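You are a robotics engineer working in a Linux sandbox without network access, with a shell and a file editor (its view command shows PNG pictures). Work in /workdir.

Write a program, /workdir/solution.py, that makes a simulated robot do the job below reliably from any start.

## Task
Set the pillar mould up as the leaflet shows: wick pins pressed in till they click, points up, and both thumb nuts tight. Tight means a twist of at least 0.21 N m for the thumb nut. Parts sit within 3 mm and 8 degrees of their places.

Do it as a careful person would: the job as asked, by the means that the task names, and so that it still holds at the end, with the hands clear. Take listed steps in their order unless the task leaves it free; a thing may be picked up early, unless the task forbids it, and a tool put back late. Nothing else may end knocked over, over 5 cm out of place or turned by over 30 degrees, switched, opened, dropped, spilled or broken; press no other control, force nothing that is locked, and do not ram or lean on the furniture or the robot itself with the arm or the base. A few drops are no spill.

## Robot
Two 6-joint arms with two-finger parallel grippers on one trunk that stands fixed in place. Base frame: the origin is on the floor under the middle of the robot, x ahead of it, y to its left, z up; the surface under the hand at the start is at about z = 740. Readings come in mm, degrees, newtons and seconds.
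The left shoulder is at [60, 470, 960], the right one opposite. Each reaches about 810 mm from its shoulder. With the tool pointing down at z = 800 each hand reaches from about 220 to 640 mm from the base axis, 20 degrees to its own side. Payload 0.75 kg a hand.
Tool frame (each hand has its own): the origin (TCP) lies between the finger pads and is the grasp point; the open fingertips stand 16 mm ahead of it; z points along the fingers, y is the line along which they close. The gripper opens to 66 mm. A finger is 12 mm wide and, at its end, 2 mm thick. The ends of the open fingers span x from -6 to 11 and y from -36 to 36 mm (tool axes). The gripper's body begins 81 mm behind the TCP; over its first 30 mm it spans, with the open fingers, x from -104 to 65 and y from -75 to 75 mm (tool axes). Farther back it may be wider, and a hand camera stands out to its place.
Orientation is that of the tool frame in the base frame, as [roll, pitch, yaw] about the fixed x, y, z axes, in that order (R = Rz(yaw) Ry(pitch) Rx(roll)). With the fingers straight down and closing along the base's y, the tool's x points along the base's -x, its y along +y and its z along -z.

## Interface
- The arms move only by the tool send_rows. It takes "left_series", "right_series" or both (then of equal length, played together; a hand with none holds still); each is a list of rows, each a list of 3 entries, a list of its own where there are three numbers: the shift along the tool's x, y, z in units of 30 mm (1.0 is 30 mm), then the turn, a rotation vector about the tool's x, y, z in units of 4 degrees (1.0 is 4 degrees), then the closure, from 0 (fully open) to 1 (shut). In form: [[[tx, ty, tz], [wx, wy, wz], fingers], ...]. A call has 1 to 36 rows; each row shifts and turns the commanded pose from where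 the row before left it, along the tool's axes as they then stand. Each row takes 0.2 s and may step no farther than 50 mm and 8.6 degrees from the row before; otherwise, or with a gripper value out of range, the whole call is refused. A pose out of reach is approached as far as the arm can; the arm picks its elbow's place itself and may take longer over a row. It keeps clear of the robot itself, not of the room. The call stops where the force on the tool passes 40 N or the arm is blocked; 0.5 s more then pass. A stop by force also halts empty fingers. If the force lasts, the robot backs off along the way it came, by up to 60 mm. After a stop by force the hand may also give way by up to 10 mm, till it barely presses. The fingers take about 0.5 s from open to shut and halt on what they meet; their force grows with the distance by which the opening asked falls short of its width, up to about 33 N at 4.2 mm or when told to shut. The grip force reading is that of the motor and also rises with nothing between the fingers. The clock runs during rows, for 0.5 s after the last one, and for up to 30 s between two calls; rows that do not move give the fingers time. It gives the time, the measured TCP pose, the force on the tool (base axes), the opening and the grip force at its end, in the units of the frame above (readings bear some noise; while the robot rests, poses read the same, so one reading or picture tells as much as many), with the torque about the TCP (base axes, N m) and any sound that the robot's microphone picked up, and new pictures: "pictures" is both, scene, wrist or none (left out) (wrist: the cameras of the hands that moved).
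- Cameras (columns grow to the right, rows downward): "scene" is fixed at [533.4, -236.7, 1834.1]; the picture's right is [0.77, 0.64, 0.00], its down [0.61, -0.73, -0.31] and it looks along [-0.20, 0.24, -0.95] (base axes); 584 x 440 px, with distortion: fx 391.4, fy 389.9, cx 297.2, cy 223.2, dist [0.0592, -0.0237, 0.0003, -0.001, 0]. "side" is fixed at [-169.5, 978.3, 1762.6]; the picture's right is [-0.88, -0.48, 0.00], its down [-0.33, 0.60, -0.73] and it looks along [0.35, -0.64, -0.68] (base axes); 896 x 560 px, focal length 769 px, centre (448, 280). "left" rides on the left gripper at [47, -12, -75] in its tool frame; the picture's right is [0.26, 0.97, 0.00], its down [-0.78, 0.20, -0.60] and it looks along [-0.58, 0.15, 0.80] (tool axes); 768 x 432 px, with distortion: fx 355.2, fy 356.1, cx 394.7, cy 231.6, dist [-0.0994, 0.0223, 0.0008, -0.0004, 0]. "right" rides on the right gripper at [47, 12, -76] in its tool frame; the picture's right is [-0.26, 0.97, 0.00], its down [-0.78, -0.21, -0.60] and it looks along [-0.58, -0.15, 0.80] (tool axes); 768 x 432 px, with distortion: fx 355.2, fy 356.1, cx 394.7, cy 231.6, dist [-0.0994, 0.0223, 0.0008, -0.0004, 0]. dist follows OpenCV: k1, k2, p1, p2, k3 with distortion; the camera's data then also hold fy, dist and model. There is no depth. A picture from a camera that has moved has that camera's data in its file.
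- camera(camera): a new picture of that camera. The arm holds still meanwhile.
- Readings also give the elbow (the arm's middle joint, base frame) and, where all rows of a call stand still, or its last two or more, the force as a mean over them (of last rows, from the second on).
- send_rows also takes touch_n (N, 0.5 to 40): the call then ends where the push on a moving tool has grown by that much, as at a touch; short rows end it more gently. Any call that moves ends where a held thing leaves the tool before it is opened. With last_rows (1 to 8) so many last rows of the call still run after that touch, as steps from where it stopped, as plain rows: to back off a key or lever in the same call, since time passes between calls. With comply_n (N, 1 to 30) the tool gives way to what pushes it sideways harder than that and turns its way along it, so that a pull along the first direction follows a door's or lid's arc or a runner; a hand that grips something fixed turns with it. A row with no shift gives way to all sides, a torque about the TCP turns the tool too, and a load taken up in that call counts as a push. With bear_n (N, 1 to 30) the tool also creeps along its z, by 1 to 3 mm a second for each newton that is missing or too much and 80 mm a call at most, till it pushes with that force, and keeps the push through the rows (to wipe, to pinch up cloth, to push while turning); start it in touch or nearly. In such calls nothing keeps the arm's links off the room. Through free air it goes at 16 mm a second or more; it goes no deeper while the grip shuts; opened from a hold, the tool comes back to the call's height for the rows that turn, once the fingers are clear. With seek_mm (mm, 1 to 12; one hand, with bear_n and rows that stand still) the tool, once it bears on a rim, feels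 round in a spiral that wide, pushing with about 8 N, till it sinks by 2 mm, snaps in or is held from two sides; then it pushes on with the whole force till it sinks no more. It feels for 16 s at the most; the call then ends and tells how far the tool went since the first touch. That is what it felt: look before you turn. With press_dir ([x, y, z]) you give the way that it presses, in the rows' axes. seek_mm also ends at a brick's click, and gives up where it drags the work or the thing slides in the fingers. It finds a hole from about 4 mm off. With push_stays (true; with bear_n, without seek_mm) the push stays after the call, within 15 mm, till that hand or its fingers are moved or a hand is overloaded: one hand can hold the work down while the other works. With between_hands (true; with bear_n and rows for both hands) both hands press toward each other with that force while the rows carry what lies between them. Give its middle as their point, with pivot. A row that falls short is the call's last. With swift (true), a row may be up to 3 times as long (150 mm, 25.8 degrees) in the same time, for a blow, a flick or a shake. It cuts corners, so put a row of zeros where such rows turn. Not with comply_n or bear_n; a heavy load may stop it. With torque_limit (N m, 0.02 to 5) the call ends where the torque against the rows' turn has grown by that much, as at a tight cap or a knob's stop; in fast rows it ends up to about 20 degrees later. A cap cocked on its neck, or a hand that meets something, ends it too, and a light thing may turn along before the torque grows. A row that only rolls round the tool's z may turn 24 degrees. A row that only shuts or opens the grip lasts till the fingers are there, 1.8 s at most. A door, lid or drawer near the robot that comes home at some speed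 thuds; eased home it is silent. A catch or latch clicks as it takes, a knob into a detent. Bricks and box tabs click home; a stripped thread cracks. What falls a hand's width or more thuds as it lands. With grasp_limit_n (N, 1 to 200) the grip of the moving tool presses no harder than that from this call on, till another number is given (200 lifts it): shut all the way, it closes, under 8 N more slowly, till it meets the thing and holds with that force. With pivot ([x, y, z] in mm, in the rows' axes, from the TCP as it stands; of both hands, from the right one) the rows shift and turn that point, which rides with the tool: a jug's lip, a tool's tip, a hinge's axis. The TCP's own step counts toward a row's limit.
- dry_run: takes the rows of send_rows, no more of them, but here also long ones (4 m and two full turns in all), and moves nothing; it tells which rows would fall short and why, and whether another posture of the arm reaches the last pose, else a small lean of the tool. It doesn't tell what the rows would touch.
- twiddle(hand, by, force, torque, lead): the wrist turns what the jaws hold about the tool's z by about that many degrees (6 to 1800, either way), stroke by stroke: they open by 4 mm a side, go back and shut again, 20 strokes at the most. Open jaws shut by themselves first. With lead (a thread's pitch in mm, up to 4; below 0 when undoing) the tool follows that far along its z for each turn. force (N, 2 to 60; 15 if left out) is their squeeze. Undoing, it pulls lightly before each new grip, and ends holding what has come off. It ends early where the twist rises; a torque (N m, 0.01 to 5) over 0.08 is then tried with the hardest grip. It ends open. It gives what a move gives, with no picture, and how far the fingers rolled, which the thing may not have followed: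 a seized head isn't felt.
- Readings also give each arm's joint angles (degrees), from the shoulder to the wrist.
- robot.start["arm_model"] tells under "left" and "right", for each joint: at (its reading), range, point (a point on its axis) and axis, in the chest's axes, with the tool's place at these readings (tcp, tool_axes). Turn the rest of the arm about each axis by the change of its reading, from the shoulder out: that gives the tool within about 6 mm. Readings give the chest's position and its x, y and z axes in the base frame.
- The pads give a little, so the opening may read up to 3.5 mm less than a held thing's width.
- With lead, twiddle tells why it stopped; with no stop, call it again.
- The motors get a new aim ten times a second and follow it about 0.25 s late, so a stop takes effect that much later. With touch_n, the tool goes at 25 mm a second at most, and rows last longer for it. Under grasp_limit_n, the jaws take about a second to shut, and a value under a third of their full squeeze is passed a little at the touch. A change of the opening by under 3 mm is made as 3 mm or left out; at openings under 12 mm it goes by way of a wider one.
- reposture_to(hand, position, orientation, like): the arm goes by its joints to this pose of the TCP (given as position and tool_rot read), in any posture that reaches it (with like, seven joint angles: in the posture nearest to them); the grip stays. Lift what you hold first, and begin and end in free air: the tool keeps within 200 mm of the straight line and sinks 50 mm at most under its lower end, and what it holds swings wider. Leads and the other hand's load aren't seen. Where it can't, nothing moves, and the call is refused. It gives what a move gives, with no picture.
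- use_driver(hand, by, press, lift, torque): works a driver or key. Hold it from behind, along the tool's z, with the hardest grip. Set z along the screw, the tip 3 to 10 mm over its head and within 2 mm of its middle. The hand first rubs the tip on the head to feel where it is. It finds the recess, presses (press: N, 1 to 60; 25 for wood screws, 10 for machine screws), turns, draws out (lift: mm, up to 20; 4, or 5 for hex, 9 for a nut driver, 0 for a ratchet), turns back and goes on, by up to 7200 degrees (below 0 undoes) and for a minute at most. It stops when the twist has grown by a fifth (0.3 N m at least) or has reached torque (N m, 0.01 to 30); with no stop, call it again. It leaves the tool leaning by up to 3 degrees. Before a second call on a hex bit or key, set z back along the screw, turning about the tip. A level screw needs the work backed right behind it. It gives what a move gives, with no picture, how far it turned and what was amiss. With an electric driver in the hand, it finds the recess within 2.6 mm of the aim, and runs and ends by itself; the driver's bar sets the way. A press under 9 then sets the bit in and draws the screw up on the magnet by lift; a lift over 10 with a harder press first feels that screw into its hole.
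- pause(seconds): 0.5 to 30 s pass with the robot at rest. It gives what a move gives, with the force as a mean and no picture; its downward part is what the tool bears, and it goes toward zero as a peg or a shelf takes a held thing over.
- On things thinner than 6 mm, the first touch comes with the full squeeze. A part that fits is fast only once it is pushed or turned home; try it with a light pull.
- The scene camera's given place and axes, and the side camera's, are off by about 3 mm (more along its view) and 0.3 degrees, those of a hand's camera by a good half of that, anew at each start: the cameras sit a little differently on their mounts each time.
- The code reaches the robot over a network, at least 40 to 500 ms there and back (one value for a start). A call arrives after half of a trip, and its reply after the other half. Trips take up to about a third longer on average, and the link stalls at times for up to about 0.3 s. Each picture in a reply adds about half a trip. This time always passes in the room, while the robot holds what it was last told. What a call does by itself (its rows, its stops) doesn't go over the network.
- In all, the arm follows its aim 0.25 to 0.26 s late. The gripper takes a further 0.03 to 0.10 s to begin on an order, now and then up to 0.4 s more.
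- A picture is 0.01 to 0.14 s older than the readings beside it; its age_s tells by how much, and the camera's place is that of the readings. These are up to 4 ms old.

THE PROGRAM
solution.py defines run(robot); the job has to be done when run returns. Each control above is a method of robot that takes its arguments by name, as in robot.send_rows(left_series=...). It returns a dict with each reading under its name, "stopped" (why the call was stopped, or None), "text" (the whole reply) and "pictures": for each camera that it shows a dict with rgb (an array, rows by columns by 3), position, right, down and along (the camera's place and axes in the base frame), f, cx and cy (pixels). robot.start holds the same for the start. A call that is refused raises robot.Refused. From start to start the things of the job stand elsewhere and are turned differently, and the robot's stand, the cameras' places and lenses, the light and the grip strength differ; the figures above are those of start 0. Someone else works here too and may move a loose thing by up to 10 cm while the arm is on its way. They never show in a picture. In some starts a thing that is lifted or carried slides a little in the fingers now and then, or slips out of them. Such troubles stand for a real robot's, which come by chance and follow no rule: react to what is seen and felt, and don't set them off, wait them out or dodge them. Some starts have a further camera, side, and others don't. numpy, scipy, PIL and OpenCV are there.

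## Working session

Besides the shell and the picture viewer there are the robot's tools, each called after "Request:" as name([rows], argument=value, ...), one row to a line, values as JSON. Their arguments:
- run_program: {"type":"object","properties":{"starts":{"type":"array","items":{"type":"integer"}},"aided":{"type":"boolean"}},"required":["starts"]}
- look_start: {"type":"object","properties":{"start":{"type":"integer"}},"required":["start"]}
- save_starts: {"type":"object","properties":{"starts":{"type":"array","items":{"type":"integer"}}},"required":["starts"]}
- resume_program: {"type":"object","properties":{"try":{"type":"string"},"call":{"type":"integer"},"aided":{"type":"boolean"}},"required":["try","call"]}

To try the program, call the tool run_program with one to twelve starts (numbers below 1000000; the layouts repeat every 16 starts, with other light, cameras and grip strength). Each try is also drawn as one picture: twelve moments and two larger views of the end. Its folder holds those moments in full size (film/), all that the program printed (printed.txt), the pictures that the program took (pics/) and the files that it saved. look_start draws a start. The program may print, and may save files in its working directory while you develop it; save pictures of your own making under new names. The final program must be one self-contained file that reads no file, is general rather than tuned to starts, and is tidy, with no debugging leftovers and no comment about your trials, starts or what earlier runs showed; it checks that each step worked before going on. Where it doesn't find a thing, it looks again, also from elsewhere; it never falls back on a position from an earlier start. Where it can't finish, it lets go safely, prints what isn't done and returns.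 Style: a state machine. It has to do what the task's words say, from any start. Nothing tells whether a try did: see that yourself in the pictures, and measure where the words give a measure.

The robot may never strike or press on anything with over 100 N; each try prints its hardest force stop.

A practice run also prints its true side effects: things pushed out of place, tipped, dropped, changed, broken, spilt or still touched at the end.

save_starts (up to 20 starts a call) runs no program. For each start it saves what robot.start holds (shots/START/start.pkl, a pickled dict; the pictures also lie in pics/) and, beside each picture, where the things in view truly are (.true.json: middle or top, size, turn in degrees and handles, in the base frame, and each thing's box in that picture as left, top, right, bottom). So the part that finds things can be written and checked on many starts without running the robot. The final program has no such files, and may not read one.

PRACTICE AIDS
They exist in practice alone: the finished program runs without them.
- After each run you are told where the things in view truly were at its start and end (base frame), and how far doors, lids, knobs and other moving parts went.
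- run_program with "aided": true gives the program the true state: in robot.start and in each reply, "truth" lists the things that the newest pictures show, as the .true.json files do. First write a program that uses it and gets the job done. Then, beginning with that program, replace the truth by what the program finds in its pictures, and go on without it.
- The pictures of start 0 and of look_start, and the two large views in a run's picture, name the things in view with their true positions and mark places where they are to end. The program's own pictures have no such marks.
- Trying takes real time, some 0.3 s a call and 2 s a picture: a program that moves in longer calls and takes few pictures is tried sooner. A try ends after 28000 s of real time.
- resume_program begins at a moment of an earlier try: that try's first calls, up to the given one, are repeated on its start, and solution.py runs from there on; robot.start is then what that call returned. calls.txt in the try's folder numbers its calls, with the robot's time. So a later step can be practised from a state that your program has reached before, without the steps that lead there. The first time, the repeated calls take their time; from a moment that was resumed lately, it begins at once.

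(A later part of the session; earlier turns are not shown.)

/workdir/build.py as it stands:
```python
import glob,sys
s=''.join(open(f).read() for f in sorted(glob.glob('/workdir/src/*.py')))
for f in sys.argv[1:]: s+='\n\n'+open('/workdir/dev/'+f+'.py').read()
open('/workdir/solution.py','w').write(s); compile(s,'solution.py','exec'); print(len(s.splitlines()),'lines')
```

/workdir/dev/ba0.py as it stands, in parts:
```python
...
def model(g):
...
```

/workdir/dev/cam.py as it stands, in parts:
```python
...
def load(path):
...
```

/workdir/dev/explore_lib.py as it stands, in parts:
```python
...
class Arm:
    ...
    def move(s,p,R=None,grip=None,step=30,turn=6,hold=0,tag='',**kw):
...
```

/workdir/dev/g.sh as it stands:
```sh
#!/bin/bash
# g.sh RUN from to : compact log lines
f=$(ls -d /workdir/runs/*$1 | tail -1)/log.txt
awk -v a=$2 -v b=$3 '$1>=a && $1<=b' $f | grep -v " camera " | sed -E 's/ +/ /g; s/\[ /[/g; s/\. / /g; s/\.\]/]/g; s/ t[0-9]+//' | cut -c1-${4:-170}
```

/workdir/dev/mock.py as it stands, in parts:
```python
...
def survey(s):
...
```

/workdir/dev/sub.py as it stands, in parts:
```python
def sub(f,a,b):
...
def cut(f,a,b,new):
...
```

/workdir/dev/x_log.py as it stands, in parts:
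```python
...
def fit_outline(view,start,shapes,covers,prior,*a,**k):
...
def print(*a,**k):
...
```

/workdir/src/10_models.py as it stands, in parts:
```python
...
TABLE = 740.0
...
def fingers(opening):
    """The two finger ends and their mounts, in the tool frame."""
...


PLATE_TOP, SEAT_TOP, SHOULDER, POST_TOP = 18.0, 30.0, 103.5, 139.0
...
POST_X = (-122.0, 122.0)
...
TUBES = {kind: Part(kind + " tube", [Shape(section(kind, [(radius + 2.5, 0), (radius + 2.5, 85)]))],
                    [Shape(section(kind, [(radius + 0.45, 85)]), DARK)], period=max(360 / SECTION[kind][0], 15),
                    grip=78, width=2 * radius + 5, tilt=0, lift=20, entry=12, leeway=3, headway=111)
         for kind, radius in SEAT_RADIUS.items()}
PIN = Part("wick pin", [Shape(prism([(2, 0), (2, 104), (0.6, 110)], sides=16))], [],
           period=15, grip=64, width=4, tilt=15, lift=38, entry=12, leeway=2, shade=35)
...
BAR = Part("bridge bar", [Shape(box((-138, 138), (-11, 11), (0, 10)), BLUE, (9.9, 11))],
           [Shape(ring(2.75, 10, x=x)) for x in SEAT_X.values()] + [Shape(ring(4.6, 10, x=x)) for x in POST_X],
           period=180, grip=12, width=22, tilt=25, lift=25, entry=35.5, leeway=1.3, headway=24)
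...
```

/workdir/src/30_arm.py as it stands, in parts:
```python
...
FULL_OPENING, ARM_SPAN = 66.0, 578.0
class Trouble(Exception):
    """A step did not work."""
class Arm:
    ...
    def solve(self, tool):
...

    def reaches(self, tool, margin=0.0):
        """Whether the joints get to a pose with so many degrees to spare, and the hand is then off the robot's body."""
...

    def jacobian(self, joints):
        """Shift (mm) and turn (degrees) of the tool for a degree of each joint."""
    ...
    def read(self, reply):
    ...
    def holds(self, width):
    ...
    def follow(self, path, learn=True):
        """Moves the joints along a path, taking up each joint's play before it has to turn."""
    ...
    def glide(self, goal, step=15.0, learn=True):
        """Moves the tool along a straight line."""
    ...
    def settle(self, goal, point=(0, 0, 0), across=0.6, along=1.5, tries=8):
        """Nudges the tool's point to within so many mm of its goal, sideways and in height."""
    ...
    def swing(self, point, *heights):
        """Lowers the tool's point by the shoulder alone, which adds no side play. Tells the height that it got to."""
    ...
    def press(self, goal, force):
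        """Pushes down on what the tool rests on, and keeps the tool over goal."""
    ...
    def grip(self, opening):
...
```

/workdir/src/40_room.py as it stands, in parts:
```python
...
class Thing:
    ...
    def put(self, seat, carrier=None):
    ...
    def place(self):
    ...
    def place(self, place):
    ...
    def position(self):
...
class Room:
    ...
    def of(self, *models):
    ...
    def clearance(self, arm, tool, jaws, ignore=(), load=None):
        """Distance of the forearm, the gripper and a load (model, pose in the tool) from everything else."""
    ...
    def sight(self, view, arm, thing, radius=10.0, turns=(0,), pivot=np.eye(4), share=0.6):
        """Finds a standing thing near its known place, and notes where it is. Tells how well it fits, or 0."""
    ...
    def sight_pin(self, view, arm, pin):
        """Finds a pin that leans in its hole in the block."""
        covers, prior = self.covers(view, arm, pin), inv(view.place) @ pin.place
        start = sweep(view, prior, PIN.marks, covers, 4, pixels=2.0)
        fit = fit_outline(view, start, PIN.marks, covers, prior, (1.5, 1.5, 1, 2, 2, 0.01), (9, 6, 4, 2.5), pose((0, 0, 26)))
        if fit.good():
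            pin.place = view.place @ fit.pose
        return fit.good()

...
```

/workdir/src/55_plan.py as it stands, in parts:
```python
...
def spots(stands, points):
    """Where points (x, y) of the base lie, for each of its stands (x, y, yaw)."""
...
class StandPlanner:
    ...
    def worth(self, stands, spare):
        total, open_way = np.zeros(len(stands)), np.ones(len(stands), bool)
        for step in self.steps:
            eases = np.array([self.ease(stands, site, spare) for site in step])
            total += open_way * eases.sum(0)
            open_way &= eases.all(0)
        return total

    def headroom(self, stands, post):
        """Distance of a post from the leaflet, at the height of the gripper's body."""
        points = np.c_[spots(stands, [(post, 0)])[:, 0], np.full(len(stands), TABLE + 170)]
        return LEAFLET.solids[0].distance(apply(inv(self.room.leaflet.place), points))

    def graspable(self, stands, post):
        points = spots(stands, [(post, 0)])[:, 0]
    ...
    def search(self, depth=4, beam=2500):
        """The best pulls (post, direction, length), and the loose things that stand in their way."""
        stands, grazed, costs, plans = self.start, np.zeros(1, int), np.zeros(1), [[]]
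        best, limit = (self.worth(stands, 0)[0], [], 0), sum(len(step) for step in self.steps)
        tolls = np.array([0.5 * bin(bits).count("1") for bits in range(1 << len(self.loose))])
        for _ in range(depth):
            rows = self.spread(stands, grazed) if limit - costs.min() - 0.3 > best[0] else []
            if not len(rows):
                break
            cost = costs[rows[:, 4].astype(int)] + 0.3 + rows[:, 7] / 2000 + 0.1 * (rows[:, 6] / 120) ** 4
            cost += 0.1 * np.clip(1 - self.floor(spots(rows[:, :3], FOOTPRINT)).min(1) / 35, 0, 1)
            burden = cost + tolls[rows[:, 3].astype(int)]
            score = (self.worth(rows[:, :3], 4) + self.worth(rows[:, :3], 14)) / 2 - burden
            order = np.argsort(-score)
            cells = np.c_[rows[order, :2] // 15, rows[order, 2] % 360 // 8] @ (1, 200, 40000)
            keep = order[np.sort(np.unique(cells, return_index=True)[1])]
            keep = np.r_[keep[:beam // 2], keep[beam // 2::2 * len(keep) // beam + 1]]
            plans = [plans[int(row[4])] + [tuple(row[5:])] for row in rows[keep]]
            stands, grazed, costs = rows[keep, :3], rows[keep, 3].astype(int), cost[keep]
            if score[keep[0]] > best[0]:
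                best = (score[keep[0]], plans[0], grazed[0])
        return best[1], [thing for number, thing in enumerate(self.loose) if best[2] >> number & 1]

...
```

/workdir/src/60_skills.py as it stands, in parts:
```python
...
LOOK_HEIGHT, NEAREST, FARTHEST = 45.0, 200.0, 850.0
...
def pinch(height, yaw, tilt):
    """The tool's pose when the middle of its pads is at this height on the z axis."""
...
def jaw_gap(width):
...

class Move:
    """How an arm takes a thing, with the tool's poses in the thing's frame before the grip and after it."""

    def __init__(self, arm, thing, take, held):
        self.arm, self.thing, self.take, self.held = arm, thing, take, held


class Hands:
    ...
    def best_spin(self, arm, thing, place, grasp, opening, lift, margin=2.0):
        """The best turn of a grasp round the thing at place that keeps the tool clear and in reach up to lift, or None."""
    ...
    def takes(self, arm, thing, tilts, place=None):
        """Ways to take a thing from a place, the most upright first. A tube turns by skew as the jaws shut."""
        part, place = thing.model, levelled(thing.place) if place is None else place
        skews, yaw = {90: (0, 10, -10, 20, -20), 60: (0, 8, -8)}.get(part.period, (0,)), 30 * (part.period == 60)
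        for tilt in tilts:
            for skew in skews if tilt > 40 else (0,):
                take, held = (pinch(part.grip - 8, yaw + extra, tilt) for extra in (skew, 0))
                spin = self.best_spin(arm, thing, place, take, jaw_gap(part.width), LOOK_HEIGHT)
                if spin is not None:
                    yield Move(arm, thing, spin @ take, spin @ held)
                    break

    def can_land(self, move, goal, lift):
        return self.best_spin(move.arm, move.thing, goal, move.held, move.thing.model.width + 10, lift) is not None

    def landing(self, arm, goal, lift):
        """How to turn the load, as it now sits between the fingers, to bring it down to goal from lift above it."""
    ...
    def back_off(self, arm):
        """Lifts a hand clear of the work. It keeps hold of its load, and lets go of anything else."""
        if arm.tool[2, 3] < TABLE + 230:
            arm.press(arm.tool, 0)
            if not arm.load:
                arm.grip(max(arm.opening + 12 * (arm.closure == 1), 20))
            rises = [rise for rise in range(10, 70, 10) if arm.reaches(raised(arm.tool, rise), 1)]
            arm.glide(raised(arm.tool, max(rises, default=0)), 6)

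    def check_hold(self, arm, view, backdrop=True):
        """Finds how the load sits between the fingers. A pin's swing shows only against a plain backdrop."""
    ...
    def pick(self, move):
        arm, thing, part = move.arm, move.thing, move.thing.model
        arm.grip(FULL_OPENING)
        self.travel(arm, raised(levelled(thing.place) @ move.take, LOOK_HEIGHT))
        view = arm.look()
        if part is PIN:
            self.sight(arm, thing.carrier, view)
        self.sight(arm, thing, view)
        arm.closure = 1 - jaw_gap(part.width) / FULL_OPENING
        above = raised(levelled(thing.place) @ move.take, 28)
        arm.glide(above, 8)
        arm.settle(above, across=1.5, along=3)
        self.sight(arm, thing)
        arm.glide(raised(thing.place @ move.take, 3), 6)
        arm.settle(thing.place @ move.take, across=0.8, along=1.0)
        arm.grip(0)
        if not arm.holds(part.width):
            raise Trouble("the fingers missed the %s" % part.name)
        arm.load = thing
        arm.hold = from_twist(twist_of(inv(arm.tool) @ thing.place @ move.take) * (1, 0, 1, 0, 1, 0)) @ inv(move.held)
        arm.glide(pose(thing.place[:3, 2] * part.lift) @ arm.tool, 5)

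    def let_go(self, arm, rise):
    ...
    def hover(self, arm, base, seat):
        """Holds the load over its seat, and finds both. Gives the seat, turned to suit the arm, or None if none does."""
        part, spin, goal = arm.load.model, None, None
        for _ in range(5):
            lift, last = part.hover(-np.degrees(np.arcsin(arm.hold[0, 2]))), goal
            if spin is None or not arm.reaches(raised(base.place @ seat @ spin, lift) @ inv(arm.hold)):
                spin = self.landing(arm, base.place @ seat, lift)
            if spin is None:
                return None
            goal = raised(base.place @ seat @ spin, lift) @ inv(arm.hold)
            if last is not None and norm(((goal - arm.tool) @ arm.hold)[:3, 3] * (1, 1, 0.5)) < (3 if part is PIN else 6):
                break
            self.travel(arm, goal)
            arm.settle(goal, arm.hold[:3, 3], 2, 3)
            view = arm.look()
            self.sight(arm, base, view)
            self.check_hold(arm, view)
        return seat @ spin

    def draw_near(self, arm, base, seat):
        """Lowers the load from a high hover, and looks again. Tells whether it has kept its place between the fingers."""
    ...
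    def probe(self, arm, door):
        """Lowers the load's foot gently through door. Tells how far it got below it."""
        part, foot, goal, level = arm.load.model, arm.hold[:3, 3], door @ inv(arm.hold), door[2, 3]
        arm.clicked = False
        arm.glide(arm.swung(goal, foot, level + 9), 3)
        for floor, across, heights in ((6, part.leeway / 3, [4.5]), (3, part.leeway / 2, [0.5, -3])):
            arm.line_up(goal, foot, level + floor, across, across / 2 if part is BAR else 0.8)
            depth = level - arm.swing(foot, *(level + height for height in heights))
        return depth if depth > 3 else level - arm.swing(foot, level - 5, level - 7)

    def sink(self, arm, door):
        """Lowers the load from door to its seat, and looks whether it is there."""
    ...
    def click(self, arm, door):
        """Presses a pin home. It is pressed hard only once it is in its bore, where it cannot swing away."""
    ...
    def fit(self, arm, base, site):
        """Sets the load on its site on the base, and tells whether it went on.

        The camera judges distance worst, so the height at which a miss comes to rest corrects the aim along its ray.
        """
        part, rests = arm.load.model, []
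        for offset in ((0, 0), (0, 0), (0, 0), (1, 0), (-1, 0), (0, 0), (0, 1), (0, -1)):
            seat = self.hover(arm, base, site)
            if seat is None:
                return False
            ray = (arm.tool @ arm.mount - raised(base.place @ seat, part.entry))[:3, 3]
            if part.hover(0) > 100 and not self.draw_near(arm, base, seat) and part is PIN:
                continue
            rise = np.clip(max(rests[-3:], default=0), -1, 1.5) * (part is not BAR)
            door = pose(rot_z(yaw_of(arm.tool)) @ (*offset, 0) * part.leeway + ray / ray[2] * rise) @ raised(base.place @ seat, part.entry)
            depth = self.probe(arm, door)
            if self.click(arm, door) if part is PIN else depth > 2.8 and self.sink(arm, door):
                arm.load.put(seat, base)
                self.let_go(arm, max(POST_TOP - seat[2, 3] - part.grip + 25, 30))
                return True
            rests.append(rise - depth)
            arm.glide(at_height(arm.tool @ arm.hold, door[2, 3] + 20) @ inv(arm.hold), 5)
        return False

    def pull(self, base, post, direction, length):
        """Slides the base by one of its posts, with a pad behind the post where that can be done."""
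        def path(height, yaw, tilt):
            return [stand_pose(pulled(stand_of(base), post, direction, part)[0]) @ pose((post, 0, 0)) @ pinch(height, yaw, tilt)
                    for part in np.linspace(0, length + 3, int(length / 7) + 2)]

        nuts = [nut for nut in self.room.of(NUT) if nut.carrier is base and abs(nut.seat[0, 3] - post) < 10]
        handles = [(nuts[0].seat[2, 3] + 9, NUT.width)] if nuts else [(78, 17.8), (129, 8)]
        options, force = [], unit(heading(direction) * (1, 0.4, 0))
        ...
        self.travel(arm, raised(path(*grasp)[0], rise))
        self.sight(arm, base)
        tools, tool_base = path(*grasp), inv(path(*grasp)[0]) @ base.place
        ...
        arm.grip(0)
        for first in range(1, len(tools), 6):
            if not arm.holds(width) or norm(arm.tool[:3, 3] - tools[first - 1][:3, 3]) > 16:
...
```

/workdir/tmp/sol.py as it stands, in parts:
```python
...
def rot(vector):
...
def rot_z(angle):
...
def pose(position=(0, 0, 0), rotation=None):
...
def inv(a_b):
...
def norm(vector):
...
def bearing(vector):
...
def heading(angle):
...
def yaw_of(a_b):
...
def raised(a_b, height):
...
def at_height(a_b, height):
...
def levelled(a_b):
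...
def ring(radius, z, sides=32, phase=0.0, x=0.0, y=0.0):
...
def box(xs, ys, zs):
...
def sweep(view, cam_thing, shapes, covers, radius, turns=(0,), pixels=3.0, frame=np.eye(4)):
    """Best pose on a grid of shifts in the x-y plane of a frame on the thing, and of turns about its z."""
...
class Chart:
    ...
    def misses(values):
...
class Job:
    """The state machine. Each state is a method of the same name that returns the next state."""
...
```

```bash
cd /workdir && bash dev/g.sh 029_start22 222 240 150 | grep -v "nudge\|grip<"; bash dev/g.sh 029_start22 350 384 150 | grep "##\|fit \|hold"; bash dev/g.sh 029_start28 938 972 150 | grep -v "nudge"; cat dev/f.py dev/lib.py | head -80
```

```text
222 glide<let_go<fit l [467 201 899.6] F [-3 1 -7] T -0.01 w 13.8 0 
222 ## fit True
222 ## choose PICK left wick pin tilt 0 72.0
224 travel<travel<pick l [559.6 258.3 909.3] F [-21 9 -4] T 0.0 w 65.9 0 
225 travel<travel<pick l [589.7 286.6 859.6] F [1 -1 4] T 0.02 w 65.9 0 
226 fit pin block 0.98 242 d [0.1 0.6 2.3 -0.1 -0.4 -0.3]
226 fit sight_pin 0.52 36 d [-0.1 -0.2 -0 0.9 -1.7 0 ]
226 ## !! pick: the wick pin is not where it was
227 press<back_off<recover l [588.7 287.2 858.6] F [-6 3 -2] T -0.06 w 65.9 0 
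229 glide<back_off<recover l [587.1 288.2 914.3] F [-4 2 -7] T -0.08 w 65.9 0 
230 travel<travel<inspect l [482.4 273.8 991.8] F [15 -6 3] T 0.01 w 65.9 0 
231 travel<travel<inspect l [422.1 279.4 994.8] F [13 -7 3] T 0.0 w 65.9 0 
232 fit pin block 0.95 145 d [0.2 -0.2 0.3 0 0.1 -0.3]
232 ## search [[339.0, -607.0], [904.0, 532.0]] [('leafl', 806, -84, -90), ('base', 460, 204, -82), ('parts', 550, -450, -113), ('pin b', 572, 243, 80
232 ## choose PICK left wick pin tilt 0 72.0
234 travel<travel<pick l [579.7 284.3 909.4] F [-24 9 -4] T 0.02 w 65.9 0 
235 travel<travel<pick l [591.5 288.3 858.5] F [5 -2 5] T 0.01 w 65.9 0 
236 fit pin block 0.97 238 d [0.2 0.4 2.2 -0 -0.3 0.2]
236 fit sight_pin 0.73 45 d [0.2 -0.2 -0.1 -2.4 -1.7 -0 ]
237 glide<pick<pick l [589.2 289.1 841.8] F [6 -2 5] T 0.01 w 25.9 0 
238 fit sight_pin 0.85 67 d [0.1 0.2 -0.2 -0.3 0 0 ]
239 glide<pick<pick l [585 284.9 813.9] F [22 -8 -4] T 0.01 w 25.9 0 
351 fit hexagonal tube 0.96 307 d [0.1 -0 0.6 -0.2 -0.1 0 ]
358 fit base 1.00 24 d [0.5 -0.4 -0.1 0 0 0.1]
358 ## !! fit: the base is not where it was
363 fit base 0.90 92 d [0.9 -0.7 0 -0 -0.1 0.1]
363 ## search [[339.0, -607.0], [904.0, 532.0]] [('leafl', 806, -84, -90), ('base', 462, 206, -82), ('parts', 550, -450, -113), ('pin b', 572, 243, 81
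363 ## choose FIT
366 fit base 1.00 23 d [-0.3 -0.5 -0.1 -0 0 0.1]
366 ## !! fit: the base is not where it was
371 fit base 0.92 93 d [-0.1 -0.6 -0.2 -0 -0.1 -0.1]
371 ## search [[339.0, -607.0], [904.0, 532.0]] [('leafl', 806, -84, -90), ('base', 461, 206, -82), ('parts', 550, -450, -113), ('pin b', 572, 243, 81
371 ## choose FIT
374 fit base 1.00 26 d [-0.1 0.5 -0.1 0 0 -0 ]
374 hold hexagonal tube 0.93 371 slid [0.4 -0.1 0.2] [-0.1 0.3 0 ]
375 glide<draw_near<fit l [472.6 125.9 864.8] F [4 -4 4] T -0.04 w 46.2 25 
376 hold hexagonal tube 0.95 382 slid [0 -0 -0.1] [-0 0 0]
376 fit base 0.86 101 d [0.4 0.2 0.1 0 0 -0.2]
377 glide<probe<fit l [477.2 126.5 858.1] F [3 -4 5] T -0.04 w 46.2 26 
381 swing<probe<fit l [475.4 126.2 854.2] F [-2 2 4] T 0.05 w 46.2 26 
382 swing<probe<fit l [474.3 127.1 847.4] F [-3 2 4] T 0.02 w 46.2 25 
383 swing<probe<fit l [473.8 128.3 842.5] F [-10 8 -0] T 0.04 w 46.2 25 
383 ## probe hexagonal tube tilt 15 [2.32 0.25 -6.78]
384 glide<sink<fit l [474.3 127.8 838.5] F [1 0 7] T 0.04 w 46.2 25 
939 grip<pick<pick r [505 -387.9 777 ] F [-4 0 1] T 0.08 w 20.5 32 
940 glide<pick<pick r [505.5 -387 798.8] F [-3 -0 -8] T -0.08 w 20.5 32 
941 travel<travel<set_down r [403.1 39 875.2] F [5 4 6] T 0.04 w 20.5 32 
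942 travel<travel<set_down r [400.7 38.9 789.8] F [3 7 4] T 0.02 w 20.5 32 
943 hold washer 1.00 83 slid [-0.1 -0 0.1] [0 -0.1 -0 ]
944 glide<set_down<set_down r [397.2 37 760 ] F [-12 -18 6] T 0.0 w 20.5 32 
946 glide<set_down<set_down r [399.8 41 760.1] F [-17 -24 4] T 0.0 w 20.5 32 
947 press<set_down<set_down r [400 41.1 760 ] F [9 13 7] T 0.02 w 20.5 33 
948 press<let_go<set_down r [400 41.1 760.2] F [-4 -4 -1] T 0.0 w 20.5 32 
949 grip<let_go<set_down r [400.1 41.3 760.5] F [-3 -5 -1] T 0.0 w 32.3 0 
950 glide<let_go<set_down r [400.2 41.1 794.4] F [1 2 -6] T -0.03 w 32.3 0 
951 fit washer 0.85 74 d [0.9 -1.1 1.1 0 0 -0.2]
951 ## set_down
951 ## choose PICK left washer tilt 0 122.0
952 grip<pick<pick l [231.8 476.8 1059.5] F [5 -2 3] T 0.05 w 65.7 0 
953 travel<park<travel r [281.4 -437.7 1077.5] F [10 2 6] T 0.03 w 32.3 0 
954 travel<park<travel r [233.4 -464.4 1060.6] F [9 1 6] T -0.06 w 32.3 0 
955 travel<travel<pick l [396.4 36 847.4] F [2 -2 5] T 0.03 w 65.7 0 
956 travel<travel<pick l [408.8 47.1 799.2] F [2 -3 5] T 0.05 w 65.7 0 
957 fit washer 0.00 0 d [0 0 0 0 0 0]
957 ## !! pick: the washer is not where it was
958 press<back_off<recover l [409 47 800.4] F [-7 8 -3] T -0.02 w 65.7 0 
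959 grip<back_off<recover l [409.2 46.7 800.8] F [-5 6 -3] T -0.01 w 65.7 0 
960 glide<back_off<recover l [410.3 45.6 868.3] F [2 -2 -8] T 0.04 w 65.7 0 
961 travel<travel<inspect l [355.8 81.2 940.1] F [12 -15 0] T 0.03 w 65.7 0 
962 travel<travel<inspect l [312.2 126.3 942.4] F [8 -11 -0] T 0.01 w 65.7 0 
963 fit washer 0.06 2 d [0.4 -2.8 -0 0 0 0 ]
964 travel<travel<inspect l [337.2 108.9 941.4] F [-9 11 -2] T 0.05 w 65.7 0 
965 travel<travel<inspect l [383.1 82.4 975.2] F [-14 18 -6] T -0.02 w 65.7 0 
966 fit washer 0.00 0 d [0 0 0 0 0 0]
967 travel<park<overview l [238.4 318.4 1089.8] F [7 -8 6] T 0.03 w 65.7 0 
968 travel<park<overview l [197.7 362.4 1059.4] F [6 -7 6] T 0.02 w 65.7 0 
969 travel<park<overview r [220.3 -412.4 1059.6] F [-3 -3 -2] T 0.0 w 32.3 0 
970 travel<park<overview r [190.2 -352.5 1055.3] F [-3 -4 -4] T 0.0 w 32.3 0 
# f.py run cols scale x,y,w,h n n n ... : crops of fit overlays (upright, 2x)
import sys,cv2,glob,os,numpy as np
run,cols,sc,box,*ns=sys.argv[1:]; cols=int(cols); sc=float(sc); x,y,w,h=map(int,box.split(',')) if ',' in box else (0,0,1536,864)
d=sorted(glob.glob(f'/workdir/runs/*{run}'))[-1]; ims=[]
if os.path.exists('/workdir/tmp/a.png'): os.remove('/workdir/tmp/a.png')
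for n in ns:
    im=cv2.imread(f'{d}/fit_{int(n):04d}.jpg')[y:y+h,x:x+w]; im=cv2.resize(im,None,fx=sc,fy=sc,interpolation=cv2.INTER_AREA if sc<1 else cv2.INTER_CUBIC)
    cv2.putText(im,n,(4,16),0,0.55,(0,255,255),1); ims.append(im)
H,W=ims[0].shape[:2]; M=np.zeros(((len(ims)+cols-1)//cols*H,cols*W,3),np.uint8)
for k,i in enumerate(ims): M[k//cols*H:k//cols*H+H,k%cols*W:k%cols*W+W]=i
cv2.imwrite('/workdir/tmp/a.png',M)
import sys,os,pickle,time,glob; os.system('cd /workdir && cp solution.py tmp/keep.py; python3 build.py x_layouts x_setup >/dev/null && cp solution.py tmp/sol.py; cp tmp/keep.py solution.py; rm -f tmp/a.png'); sys.path.insert(0,'/workdir/tmp')
from sol import *
np.set_printoptions(suppress=True,linewidth=200,precision=2)
PARTS={p.name:p for p in [PIN,BAR,WASHER,NUT,*TUBES.values()]}
def load_hold(f):
    d=pickle.load(open(f,'rb')); v=View.__new__(View); v.rgb=cv2.imdecode(d['rgb'],1).astype(np.float32); v.size=np.array([768,432]); v.focal,v.middle,v.dist,v.blurred=d['focal'],d['middle'],d['dist'],{}; v.place=d['tool']@d['mount']; return d,v
def montage(ims,cols):
    H,W=max(i.shape[0] for i in ims),max(i.shape[1] for i in ims); M=np.zeros(((len(ims)+cols-1)//cols*H,cols*W,3),np.uint8)
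    for k,i in enumerate(ims): M[k//cols*H:k//cols*H+i.shape[0],k%cols*W:k%cols*W+i.shape[1]]=i
    cv2.imwrite('/workdir/tmp/a.png',M)
def crop(v,c,w,h,s,label='',pts=(),col=(0,255,0)):
    x,y=int(c[0]-w/2),int(c[1]-h/2); im=cv2.warpAffine(v.rgb[:,:,::-1].astype(np.uint8),np.array([[s,0,s*(0.5-x)-0.5],[0,s,s*(0.5-y)-0.5]],float),(int(w*s),int(h*s)),flags=cv2.INTER_CUBIC)
    for p in pts: cv2.circle(im,(int(s*(p[0]+0.5-x)),int(s*(p[1]+0.5-y))),1,col,-1)
    cv2.putText(im,label,(2,12),0,0.4,(0,255,255),1); return im
```

```bash
cd /workdir && python3 dev/f.py 029_start22 2 0.5 all 226 236 358 376
```

```text
(no output)
```

View /workdir/tmp/a.png

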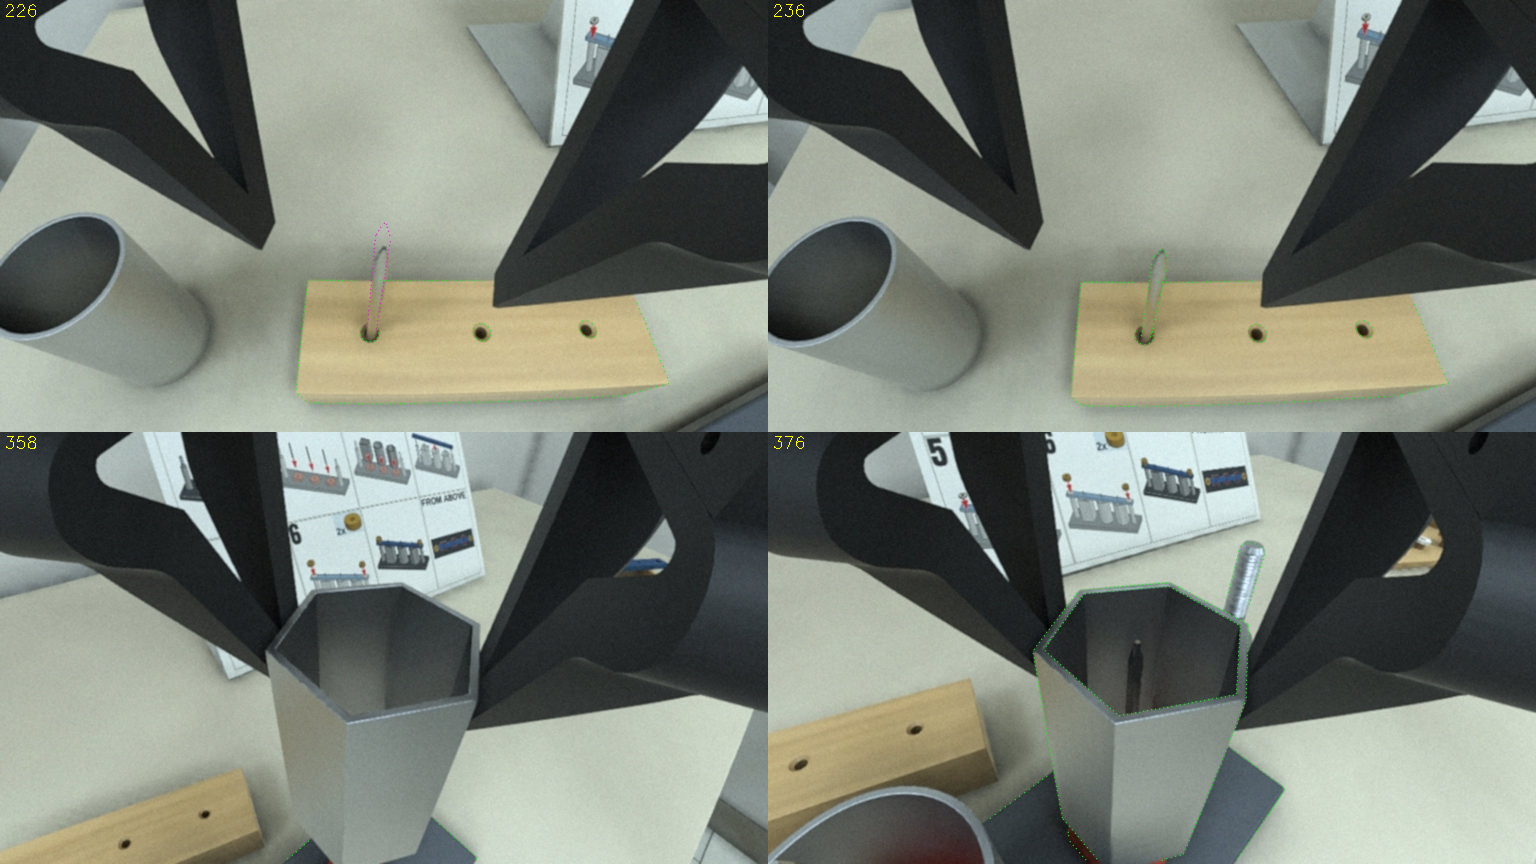

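```bash
cd /workdir && cat > dev/e1.py <<'EOF'
from sub import sub, cut
S='src/60_skills.py'
sub(S,'''class Move:
''','''def next_aim(middle, misses, leeway):
    """Where best to try for an opening that should be near middle, after misses at these places."""
    def catch(points):
        return 0.95 / (1 + (np.linalg.norm((points[:, None] - aims)[..., :2], axis=2) / leeway) ** 6)

    line = np.linspace(-3, 3, 25) * leeway
    aims = box(line, line, [0]) + middle
    odds = np.exp(-((aims - middle) ** 2).sum(1) / leeway ** 2) * (1 - catch(np.reshape(misses, (-1, 3)))).prod(0)
    return aims[(catch(aims) @ odds).argmax()]


class Move:
''')
cut(S,'        part, rests = arm.load.model, []','    def pull(self, base','''        part, misses = arm.load.model, []
        for _ in range(9):
            seat = self.hover(arm, base, site)
            if seat is None:
                return False
            above, ray = arm.tool, (arm.tool @ arm.mount - raised(base.place @ seat, part.entry))[:3, 3]
            if part.hover(0) > 100 and not self.draw_near(arm, base, seat) and part is PIN:
                continue
            seen = raised(base.place @ seat, part.entry)
            rise = np.clip(0.7 * max((miss[2] for miss in misses[-3:]), default=0), -1.5, 1.5) * (part is not BAR)
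            door = pose(next_aim(ray / ray[2] * rise, misses, part.leeway)) @ seen
            depth = self.probe(arm, door)
            misses.append((arm.tool @ arm.hold - seen)[:3, 3])
            if self.click(arm, door) if part is PIN else depth > (0.5 if part.leeway > 2 else 4) and self.sink(arm, door):
                arm.load.put(seat, base)
                self.let_go(arm, max(POST_TOP - seat[2, 3] - part.grip + 25, 30))
                return True
            arm.glide(at_height(arm.tool, above[2, 3]), 6)
        return False

''')
sub(S,'''        return depth if depth > 3 else level - arm.swing(foot, level - 5, level - 7)''',
'''        return depth if depth > 4.5 else level - arm.swing(foot, level - 5.5, level - 7.5)''')
sub(S,'''            self.sight(arm, base, view)
            self.check_hold(arm, view)
        return seat @ spin''','''            if not self.room.sight(view, arm, base) and part not in TUBES.values():
                raise Trouble("the base is not where it was")
            self.check_hold(arm, view)
        return seat @ spin''')
cut(S,'        for first in range(1, len(tools), 6):','        arm.press(arm.tool, 0)\n        arm.grip(width + 18)','''        lag = lead = np.zeros(6)
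        for leg in [tools[first:first + 5] for first in range(1, len(tools), 5)] + [tools[-1:] * 2]:
            if not arm.holds(width) or norm(arm.jacobian(arm.joints)[:3] @ lag) > 50:
                break
            arm.follow([arm.solve(tool) for tool in leg] + np.linspace(lead, lag, len(leg) + 1)[1:], False)
            lead, lag = lag, lag + 0.8 * (arm.solve(leg[-1]) - arm.joints)
            base.place = at_height(levelled(arm.tool @ tool_base), TABLE)
''')
sub(S,'''        arm.glide(raised(thing.place @ move.take, 3), 6)
        arm.settle(thing.place @ move.take, across=0.8, along=1.0)
        arm.grip(0)''','''        goal = thing.place @ move.take
        shy = max(20 - part.grip, 0) * (not thing.carrier)
        arm.glide(raised(goal, shy + 3), 6)
        arm.settle(raised(goal, shy), across=0.8, along=1.0)
        if shy:
            arm.glide(goal, 2, False)
            arm.press(goal, 1)
        arm.grip(0)''')
sub(S,'for rise in range(10, 70, 10) if','for rise in range(10, 130 if arm.load else 70, 10) if')
R='src/40_room.py'
sub(R,'''        start = sweep(view, prior, PIN.marks, covers, 4, pixels=2.0)
        fit = fit_outline(view, start, PIN.marks, covers, prior, (1.5, 1.5, 1, 2, 2, 0.01), (9, 6, 4, 2.5), pose((0, 0, 26)))
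''','''        mouth, fits = pose((0, 0, 26)), []
        for lean in [np.zeros(3), *ring(3, 0, 4)]:
            start = sweep(view, prior @ mouth @ pose(rotation=rot(lean)) @ inv(mouth), PIN.marks, covers, 4, pixels=2.0)
            fits.append(fit_outline(view, start, PIN.marks, covers, prior, (1.5, 1.5, 1, 2, 2, 0.01), (9, 6, 4, 2.5), mouth))
        fit = max(fits, key=lambda fit: fit.share + 0.05 * (fit is fits[0]))
''')
P='src/55_plan.py'
sub(P,'''            open_way &= eases.all(0)
        return total
''','''            open_way &= eases.all(0)
        return total - self.way_back(stands) / 400

    def way_back(self, stands):
        """How far the base will have to be pulled later, for the arm at the parts board to reach both posts."""
        arm = min(self.arms, key=lambda arm: norm(arm.shoulder - self.room.board.position))
        far = np.linalg.norm(spots(stands, [(x, 0) for x in POST_X]) - arm.shoulder[:2], axis=2).max(1)
        return np.maximum(far - ARM_SPAN, 0) * (self.steps[-1][0].part is not None)
''')
sub(P,'tolls = np.array([0.5 *','tolls = np.array([0.4 *')
EOF
cd dev && python3 - <<'EOF'
import os; os.chdir('/workdir'); import sys; sys.path.insert(0,'dev'); exec(open('dev/e1.py').read())
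EOF
cd /workdir; cat dev/sub.py dev/m.sh dev/mock.py; grep -n "self.aim = np.array(aims" src/30_arm.py
```

```text
def sub(f,a,b):
    f='/workdir/'+f; s=open(f).read(); assert s.count(a)==1,(f,a,s.count(a)); open(f,'w').write(s.replace(a,b))
def cut(f,a,b,new):
    f='/workdir/'+f; s=open(f).read(); assert s.count(a)==1,(f,a,s.count(a)); i=s.index(a); j=s.index(b,i) if b else len(s); open(f,'w').write(s[:i]+new+s[j:])
#!/bin/bash
# m.sh first last : mock runs on two processes
cd /workdir/dev; python3 mock.py $(seq $1 2 $2) > ../tmp/m1.txt 2>&1 & sleep 3; python3 mock.py $(seq $(($1+1)) 2 $2) > ../tmp/m2.txt 2>&1; wait; cat ../tmp/m1.txt ../tmp/m2.txt | grep -v "Not done" | sed 's/ v5 v5//; s/Lpin0 Lpin0 Lpin0/pins/; s/Lsqu0 Lrou0 Lhex0/tubes/' | cut -c1-330
# offline run of the whole job with ideal skills: tests the planning only
from lib import *
import sol
class R:
    start=pickle.load(open('/workdir/shots/0/start.pkl','rb'))
    class Refused(Exception): pass
def follow(s,path,learn=True):
    for j in path:
        if np.any((j<JOINT_RANGE[:,0])|(j>JOINT_RANGE[:,1])): raise Trouble('range %s %s'%(sys._getframe(2).f_code.co_name,j.round()))
    s.joints=np.array(path[-1]); s.aim=s.joints.copy()
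def grip(s,o): s.load=None; s.opening=o or 20
Arm.follow=follow; Arm.grip=grip; Arm.press=lambda s,*a:None; Arm.look=lambda s:None; Arm.holds=lambda s,w:setattr(s,'opening',w) or True
def roll(s,a,*x,**k): s.joints=s.joints+np.r_[np.zeros(5),s.mirror*a]; s.twist=0.5; return False
Arm.roll=roll; Arm.settle=lambda s,g,*a,**k:follow(s,[s.solve(g)]); Arm.line_up=lambda *a:None
Hands.sight=lambda *a,**k:None; Hands.check_hold=lambda *a,**k:None; Hands.click=lambda *a:True; Room.refine=lambda *a:None; Hands.probe=lambda s,a,d:a.settle(d@inv(a.hold)) or 5
def sight(s,view,arm,th,**k):
    if 'pivot' in k: th.place=th.place@k['pivot']@pose(np.r_[rng.normal(0,2,2),0],rot_z(rng.normal(0,3)))@inv(k['pivot'])
    return True
Room.sight=sight
def survey(s):
    fill(s.room,[(n,x+rng.normal(0,2),y+rng.normal(0,2),z,a+rng.normal(0,1)) for n,x,y,z,a in LAYOUTS[N]]); s.base=s.room.of(BASE)[0]; s.room.bounds[0]=(EDGES[N],-550); s.room.bounds[1,1]=max(550,s.room.bounds[1,1])
    for a in s.hands.arms: a.offsets=rng.normal(0,1,6)*OFFSET_SPREAD*0.7; a.joints=a.solve(rest_pose(a)); out.append('v%d'%len(list(s.hands.viewpoints(a,s.base.position+(0,0,30)))))
    return State.CHOOSE
Job.survey=survey; Job.recover=lambda s:State.FINISH
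ch=Job.choose
def choose(s):
    s.choices_left=min(s.choices_left,32)
    r=ch(s)
    if r is State.PULL: out.append('P%d/%d/%d'%s.next_pull)
    if r is State.PICK: out.append(s.move.arm.side[0].upper()+s.move.thing.model.name.replace('wick ','').replace('bridge ','').replace('thumb ','')[:3]+'%d'%round(np.degrees(np.arccos(-s.move.take[2,2])))+('' if s.site else '>%d,%d'%tuple(s.spot[:2,3])))
    if r is State.TIGHTEN: out.append('T')
    return r
Job.choose=choose; sol.print=lambda *a:out.append('\n   !!'+' '.join(a)[:90] if 'is set up' not in a[0] else 'OK')
if __name__=='__main__':
  for n in map(int,sys.argv[1:]):
    N=n%16; rng=np.random.default_rng(n); out=[]; t0=time.time(); J=Job(R); J.run(); print(n,'%ds'%(time.time()-t0),*out,np.r_[J.base.position[:2],yaw_of(J.base.place)].round(),flush=True)
118:        self.aim = np.array(aims[-1])
```

```bash
cd /workdir/dev && python3 - <<'EOF'
from sub import *
sub('src/60_skills.py','arm.follow([arm.solve(tool) for tool in leg] + np.linspace(lead, lag, len(leg) + 1)[1:], False)','arm.follow(np.linspace(lead, lag, len(leg) + 1)[1:] + [arm.solve(tool) for tool in leg], False)')
EOF
time bash m.sh 0 15
```

```text
0 23s pins tubes P-122/-60/30 P-122/-105/180 Rbar0 Rwas0 Rwas15 Rnut0 Rnut15 T T OK [345.   9. 129.]
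2 24s P-122/-15/75 P-122/30/45 pins Lsqu0 Lrou0 Lhex5 P122/-15/165 Rbar0 Rwas0 Rwas25 Rnut0 Rnut25 T T OK [376. -33. -92.]
4 19s P122/-45/90 P-122/-105/180 pins Lrou0 Lhex0 
   !!choose: no way to go on was found 
6 64s Lrou10>600,400 P-122/15/120 P-122/0/225 Lpin0 Lpin0 Lpin5 Lsqu0 Lrou0 P122/-15/135 P122/0/210 Rhex0 P122/-75/75 P122/-15/90 Rbar0 Rwas0 Rwas0 Rnut0 Rnut0 T T OK [ 437. -249. -105.]
8 38s Lhex0>500,460 P-122/0/195 pins tubes P122/-75/225 P122/0/45 Rbar0 Rwas0 Rwas30 Rnut0 Rnut30 T T OK [347.   1. -95.]
10 58s P-122/30/90 P122/-90/135 pins Lsqu0 Lrou0 Rhex0>480,-120 P122/45/195 Rhex0 P-122/90/90 Rbar0 Rwas0 Rwas25 Rnut0 Rnut25 T T OK [ 351.  -28. -100.]
12 69s Lrou0>420,400 Lhex0>480,480 P122/-75/240 P122/-45/45 P-122/-90/180 P122/75/15 P-122/60/15 P122/15/135 pins tubes P-122/0/120 P-122/-30/60 P-122/0/165 Rbar0 Rwas0 Rwas0 Rnut0 Rnut0 T T OK [ 392. -197.   91.]
14 21s P122/-15/60 P122/0/195 pins Lhex0 Lsqu5 Lrou20>440,160 Lrou0 P-122/0/225 Rbar0 Rwas0 Rwas0 Rnut0 Rnut0 T T OK [ 344. -142.   96.]
1 74s Lsqu0>480,400 P122/90/165 P122/15/120 Lpin5 Lpin10 Lpin10 Lsqu0 Lrou0 Rhex0>520,-180 P-122/-30/105 P-122/0/240 Rhex0 P-122/15/60 Rbar0 Rwas0 Rwas0 Rnut0 Rnut0 T T OK [ 405. -216.   84.]
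3 73s P-122/-30/45 P122/60/30 P122/105/90 pins tubes P-122/60/120 P122/105/75 Rbar10 Rwas0 Rwas45 Rnut0 Rnut45 T T OK [386.  32.  73.]
5 33s Lrou0>580,440 P122/-90/45 P122/-90/210 P-122/-90/150 P122/0/120 pins Lrou0 Lhex0 Lsqu40>600,440 Lsqu0 P-122/-15/150 Rbar15 Rwas0 Rwas40 Rnut0 Rnut40 T T OK [402.  20.  89.]
7 61s Lsqu0>480,120 P122/-60/45 P-122/-75/150 P122/-105/90 P-122/15/60 P-122/-15/60 Lpin0 Lpin0 Lpin5 Lsqu0 Lrou0 Lhex15 P122/-15/120 Rbar0 Rwas0 Rwas0 Rnut0 Rnut0 T T OK [ 259. -113.  -86.]
9 15s pins tubes P122/15/210 Rbar0 Rwas0 Rwas30 Rnut0 Rnut30 T T OK [326.  23. -87.]
11 27s P-122/30/195 Lpin0 Lpin5 Lpin10 tubes P122/30/240 P-122/105/180 Rbar0 Rwas0 Rwas0 Rnut0 Rnut0 T T OK [362. -83. -53.]
13 31s P122/-75/90 P-122/-105/195 pins Lrou0 Lhex0 Lsqu15 P-122/60/150 P122/120/75 P122/60/30 P-122/0/195 Rbar0 Rwas0 Rwas0 Rnut0 Rnut0 T T OK [ 361. -163.   84.]
15 13s P-122/-15/30 pins Lsqu0 Lhex5 Lrou20>600,360 Lrou0 P122/-30/240 Rbar0 Rwas0 Rwas0 Rnut0 Rnut0 T T OK [ 302. -107.  -92.]
real	5m35.610s
user	9m50.381s
sys	0m34.068s
```

```bash
cd /workdir/dev && cat x_setup.py | head -30; cat > d4.py <<'EOF'
from mock import *
import mock
mock.N=4; mock.rng=np.random.default_rng(4); mock.out=[]
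J=Job(R); J.survey(); H=J.hands; arm=H.left; arm.offsets[:]=0
for t in J.room.things: print(t.model.name,t.position.round(),round(yaw_of(t.place)))
th=J.room.of(TUBES['square'])[0]; print('bearing',bearing(th.position-arm.shoulder), norm((th.position-arm.shoulder)[:2]))
for tilt in (45,50,55,60,65,70,75,80):
  for skew in (0,10,-10,20,-20,30,-30):
    for yaw in (0,90,180,270):
        tool=th.place@pose(rotation=rot_z(yaw))@pinch(70,skew,tilt)
        if arm.reaches(tool,0): print(tilt,skew,yaw,arm.solve(tool).round(),arm.solve(raised(tool,45)).round(),[round(J.room.clearance(arm,raised(tool,u),fingers(66),[th])) for u in (0,22,45)])
EOF
python3 d4.py
```

```text
M={'mould base':BASE,'parts board':BOARD,'pin block':BLOCK,'leaflet':LEAFLET}
M.update({k+' mould tube':v for k,v in TUBES.items()})
def fill(room,lay):
    for n,x,y,z,a in lay:
        if n in M: next(t for t in room.inventory if t.model is M[n]).put(pose((x,y,z),rot_z(a)))
    c=np.vstack([apply(t.place,t.model.solids[0].corners)[:,:2] for t in room.things]); room.bounds=np.array([c.min(0),c.max(0)])
def setup(robot):
    H=Hands(Spy(robot)); seen=[t for t in robot.start['truth']]
    lay=max(LAYOUTS.values(),key=lambda L:sum((t['name'],t['centre'][0],t['centre'][1]) in [l[:3] for l in L] for t in seen))
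    fill(H.room,lay)
    for A in H.arms: H.park(A)
    return H,H.room.of
leaflet [852.  11. 740.] -99
base [533. 126. 740.] 143
parts board [ 504. -218.  740.] -111
pin block [608. 463. 740.] -98
square tube [799. 326. 740.] 111
round tube [464. 388. 740.] -57
hexagonal tube [567. 301. 740.] -102
bridge bar [ 546. -234.  766.] -111
washer [ 495. -128.  762.] -111
washer [ 476. -179.  762.] -111
thumb nut [ 457. -229.  762.] -111
thumb nut [ 438. -279.  762.] -111
wick pin [615. 513. 748.] -98
wick pin [608. 463. 748.] -98
wick pin [601. 414. 748.] -98
bearing -11.042848832548104 753.2656018131916
55 -30 270 [12. 67. 41. -7. 17.  9.] [12. 62. 42. -6. 21.  7.] [18, 36, 55]
60 -20 270 [ 15.  67.  44. -54.  17.  61.] [ 15.  62.  45. -45.  19.  52.] [15, 16, 33]
65 -20 270 [ 15.  66.  48. -86.  14.  92.] [ 15.  61.  50. -72.  15.  78.] [10, 15, 18]
70 -20 270 [  15.   67.   51. -115.   17.  121.] [  15.   61.   53. -104.   16.  110.] [-7, 14, 15]
70 -30 270 [  12.   65.   54. -165.   10.  166.] [  12.   60.   56. -157.    6.  158.] [-9, -6, 6]
75 -20 270 [  15.   68.   52. -132.   21.  139.] [  15.   62.   55. -126.   20.  132.] [-8, -3, 15]
```

```bash
cd /workdir/dev && python3 - <<'EOF'
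from sub import *
import pickle
s=pickle.load(open('/workdir/shots/0/start.pkl','rb')); m=s['arm_model']['left']
print([ (j['range']) for j in (m['joints'] if isinstance(m,dict) else m)])
cut('src/60_skills.py','''        """Ways to take a thing from a place''','    def can_land','''        """Ways to take a thing from a place, the most upright first.

        A far tube with flat sides may be taken short of its axis, and askew, so that it turns as the jaws shut.
        """
        part, place = thing.model, levelled(thing.place) if place is None else place
        yaw, shorts, skews = {90: (0, (0, 11), (0, 10, -10, 20, -20)), 60: (30, (0, 6), (0, 8, -8))}.get(part.period, (0, [0], [0]))
        for tilt in tilts:
            for short, skew in itertools.product(shorts, skews) if tilt > 40 else [(0, 0)]:
                take, held = (pose(-short * heading(yaw + extra)) @ pinch(part.grip - 8, yaw + extra, tilt) for extra in (skew, 0))
                spin = self.best_spin(arm, thing, place, take, jaw_gap(part.width), LOOK_HEIGHT)
                if spin is not None:
                    yield Move(arm, thing, spin @ take, spin @ held)
                    break

''')
EOF
python3 mock.py 4 20 36 | cut -c1-300
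```

```text
4 15s v5 v5 P122/-45/90 P-122/-105/180 Lpin0 Lpin0 Lpin0 Lrou0 Lhex0 
   !!choose: no way to go on was found 
   !!Not done: square tube, bridge bar, washer, washer, thumb nut, thumb nut, tightening, tight [407. 154.  92.]
20 15s v5 v5 P122/-30/90 P-122/-105/210 Lpin0 Lpin0 Lpin0 Lrou0 Lhex0 
   !!choose: no way to go on was found 
   !!Not done: square tube, bridge bar, washer, washer, thumb nut, thumb nut, tightening, tight [387. 137.  91.]
36 42s v5 v5 P122/-30/90 P-122/-105/180 Lpin0 Lpin0 Lpin0 Lrou0 Lhex0 Lsqu65>580,300 Lsqu0 P-122/-15/75 P-122/0/90 Rbar0 Rwas0 Rwas25 Rnut0 Rnut25 T T OK [382. -26.  93.]Traceback (most recent call last):
  File "<stdin>", line 4, in <module>
KeyError: 'joints'
```

```bash
cd /workdir/dev && python3 - <<'EOF'
from sub import *
import pickle
s=pickle.load(open('/workdir/shots/0/start.pkl','rb')); m=s['arm_model']['left']
print(m['range'])
cut('src/60_skills.py','''        """Ways to take a thing from a place''','    def can_land','''        """Ways to take a thing from a place, the most upright first.

        A far tube with flat sides may be taken short of its axis, and askew, so that it turns as the jaws shut.
        """
        part, place = thing.model, levelled(thing.place) if place is None else place
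        yaw, shorts, skews = {90: (0, (0, 11), (0, 10, -10, 20, -20)), 60: (30, (0, 6), (0, 8, -8))}.get(part.period, (0, [0], [0]))
        for tilt in tilts:
            for short, skew in itertools.product(shorts, skews) if tilt > 40 else [(0, 0)]:
                take, held = (pose(-short * heading(yaw + extra)) @ pinch(part.grip - 8, yaw + extra, tilt) for extra in (skew, 0))
                spin = self.best_spin(arm, thing, place, take, jaw_gap(part.width), LOOK_HEIGHT)
                if spin is not None:
                    yield Move(arm, thing, spin @ take, spin @ held)
                    break

''')
EOF
(python3 mock.py 4 52 | cut -c1-300) & sleep 3; python3 mock.py 20 68 | cut -c1-300; wait
```

```text
[[-175.0, 175.0], [-104.0, 70.0], [0.0, 0.0], [2.0, 178.0], [-175.0, 175.0], [-105.0, 126.0], [-175.0, 175.0]]
20 35s v5 v5 P122/-30/90 P-122/-105/210 Lpin0 Lpin0 Lpin0 Lrou0 Lhex0 Lsqu60>580,300 Lsqu0 P-122/0/135 Rbar5 Rwas0 Rwas30 Rnut0 Rnut30 T T OK [390.  -1.  93.]
68 46s v5 v5 P122/-30/90 P-122/-105/195 Lpin0 Lpin0 Lpin0 Lrou0 Lhex0 Lsqu60>580,300 Lsqu0 P-122/-15/120 P-122/0/60 Rbar0 Rwas0 Rwas25 Rnut0 Rnut25 T T OK [388. -39.  86.]
4 48s v5 v5 P122/-45/90 P-122/-105/180 Lpin0 Lpin0 Lpin0 Lrou0 Lhex0 Lsqu60>580,300 Lsqu0 P-122/-45/30 P-122/0/135 Rbar0 Rwas0 Rwas30 Rnut0 Rnut30 T T OK [392. -10.  86.]
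52 90s v5 v5 P122/-30/90 P-122/-105/195 Lpin0 Lpin0 Lpin0 Lrou0 Lhex0 Lsqu60>580,300 Lsqu0 P122/-15/45 P122/-45/15 P122/45/30 P-122/-15/105 P-122/0/105 P-122/0/30 Rbar0 Rwas0 Rwas30 Rnut0 Rnut30 T T OK [396. -17.  84.]
```

```bash
cd /workdir && python3 build.py x_log
```

```text
1860 lines
```

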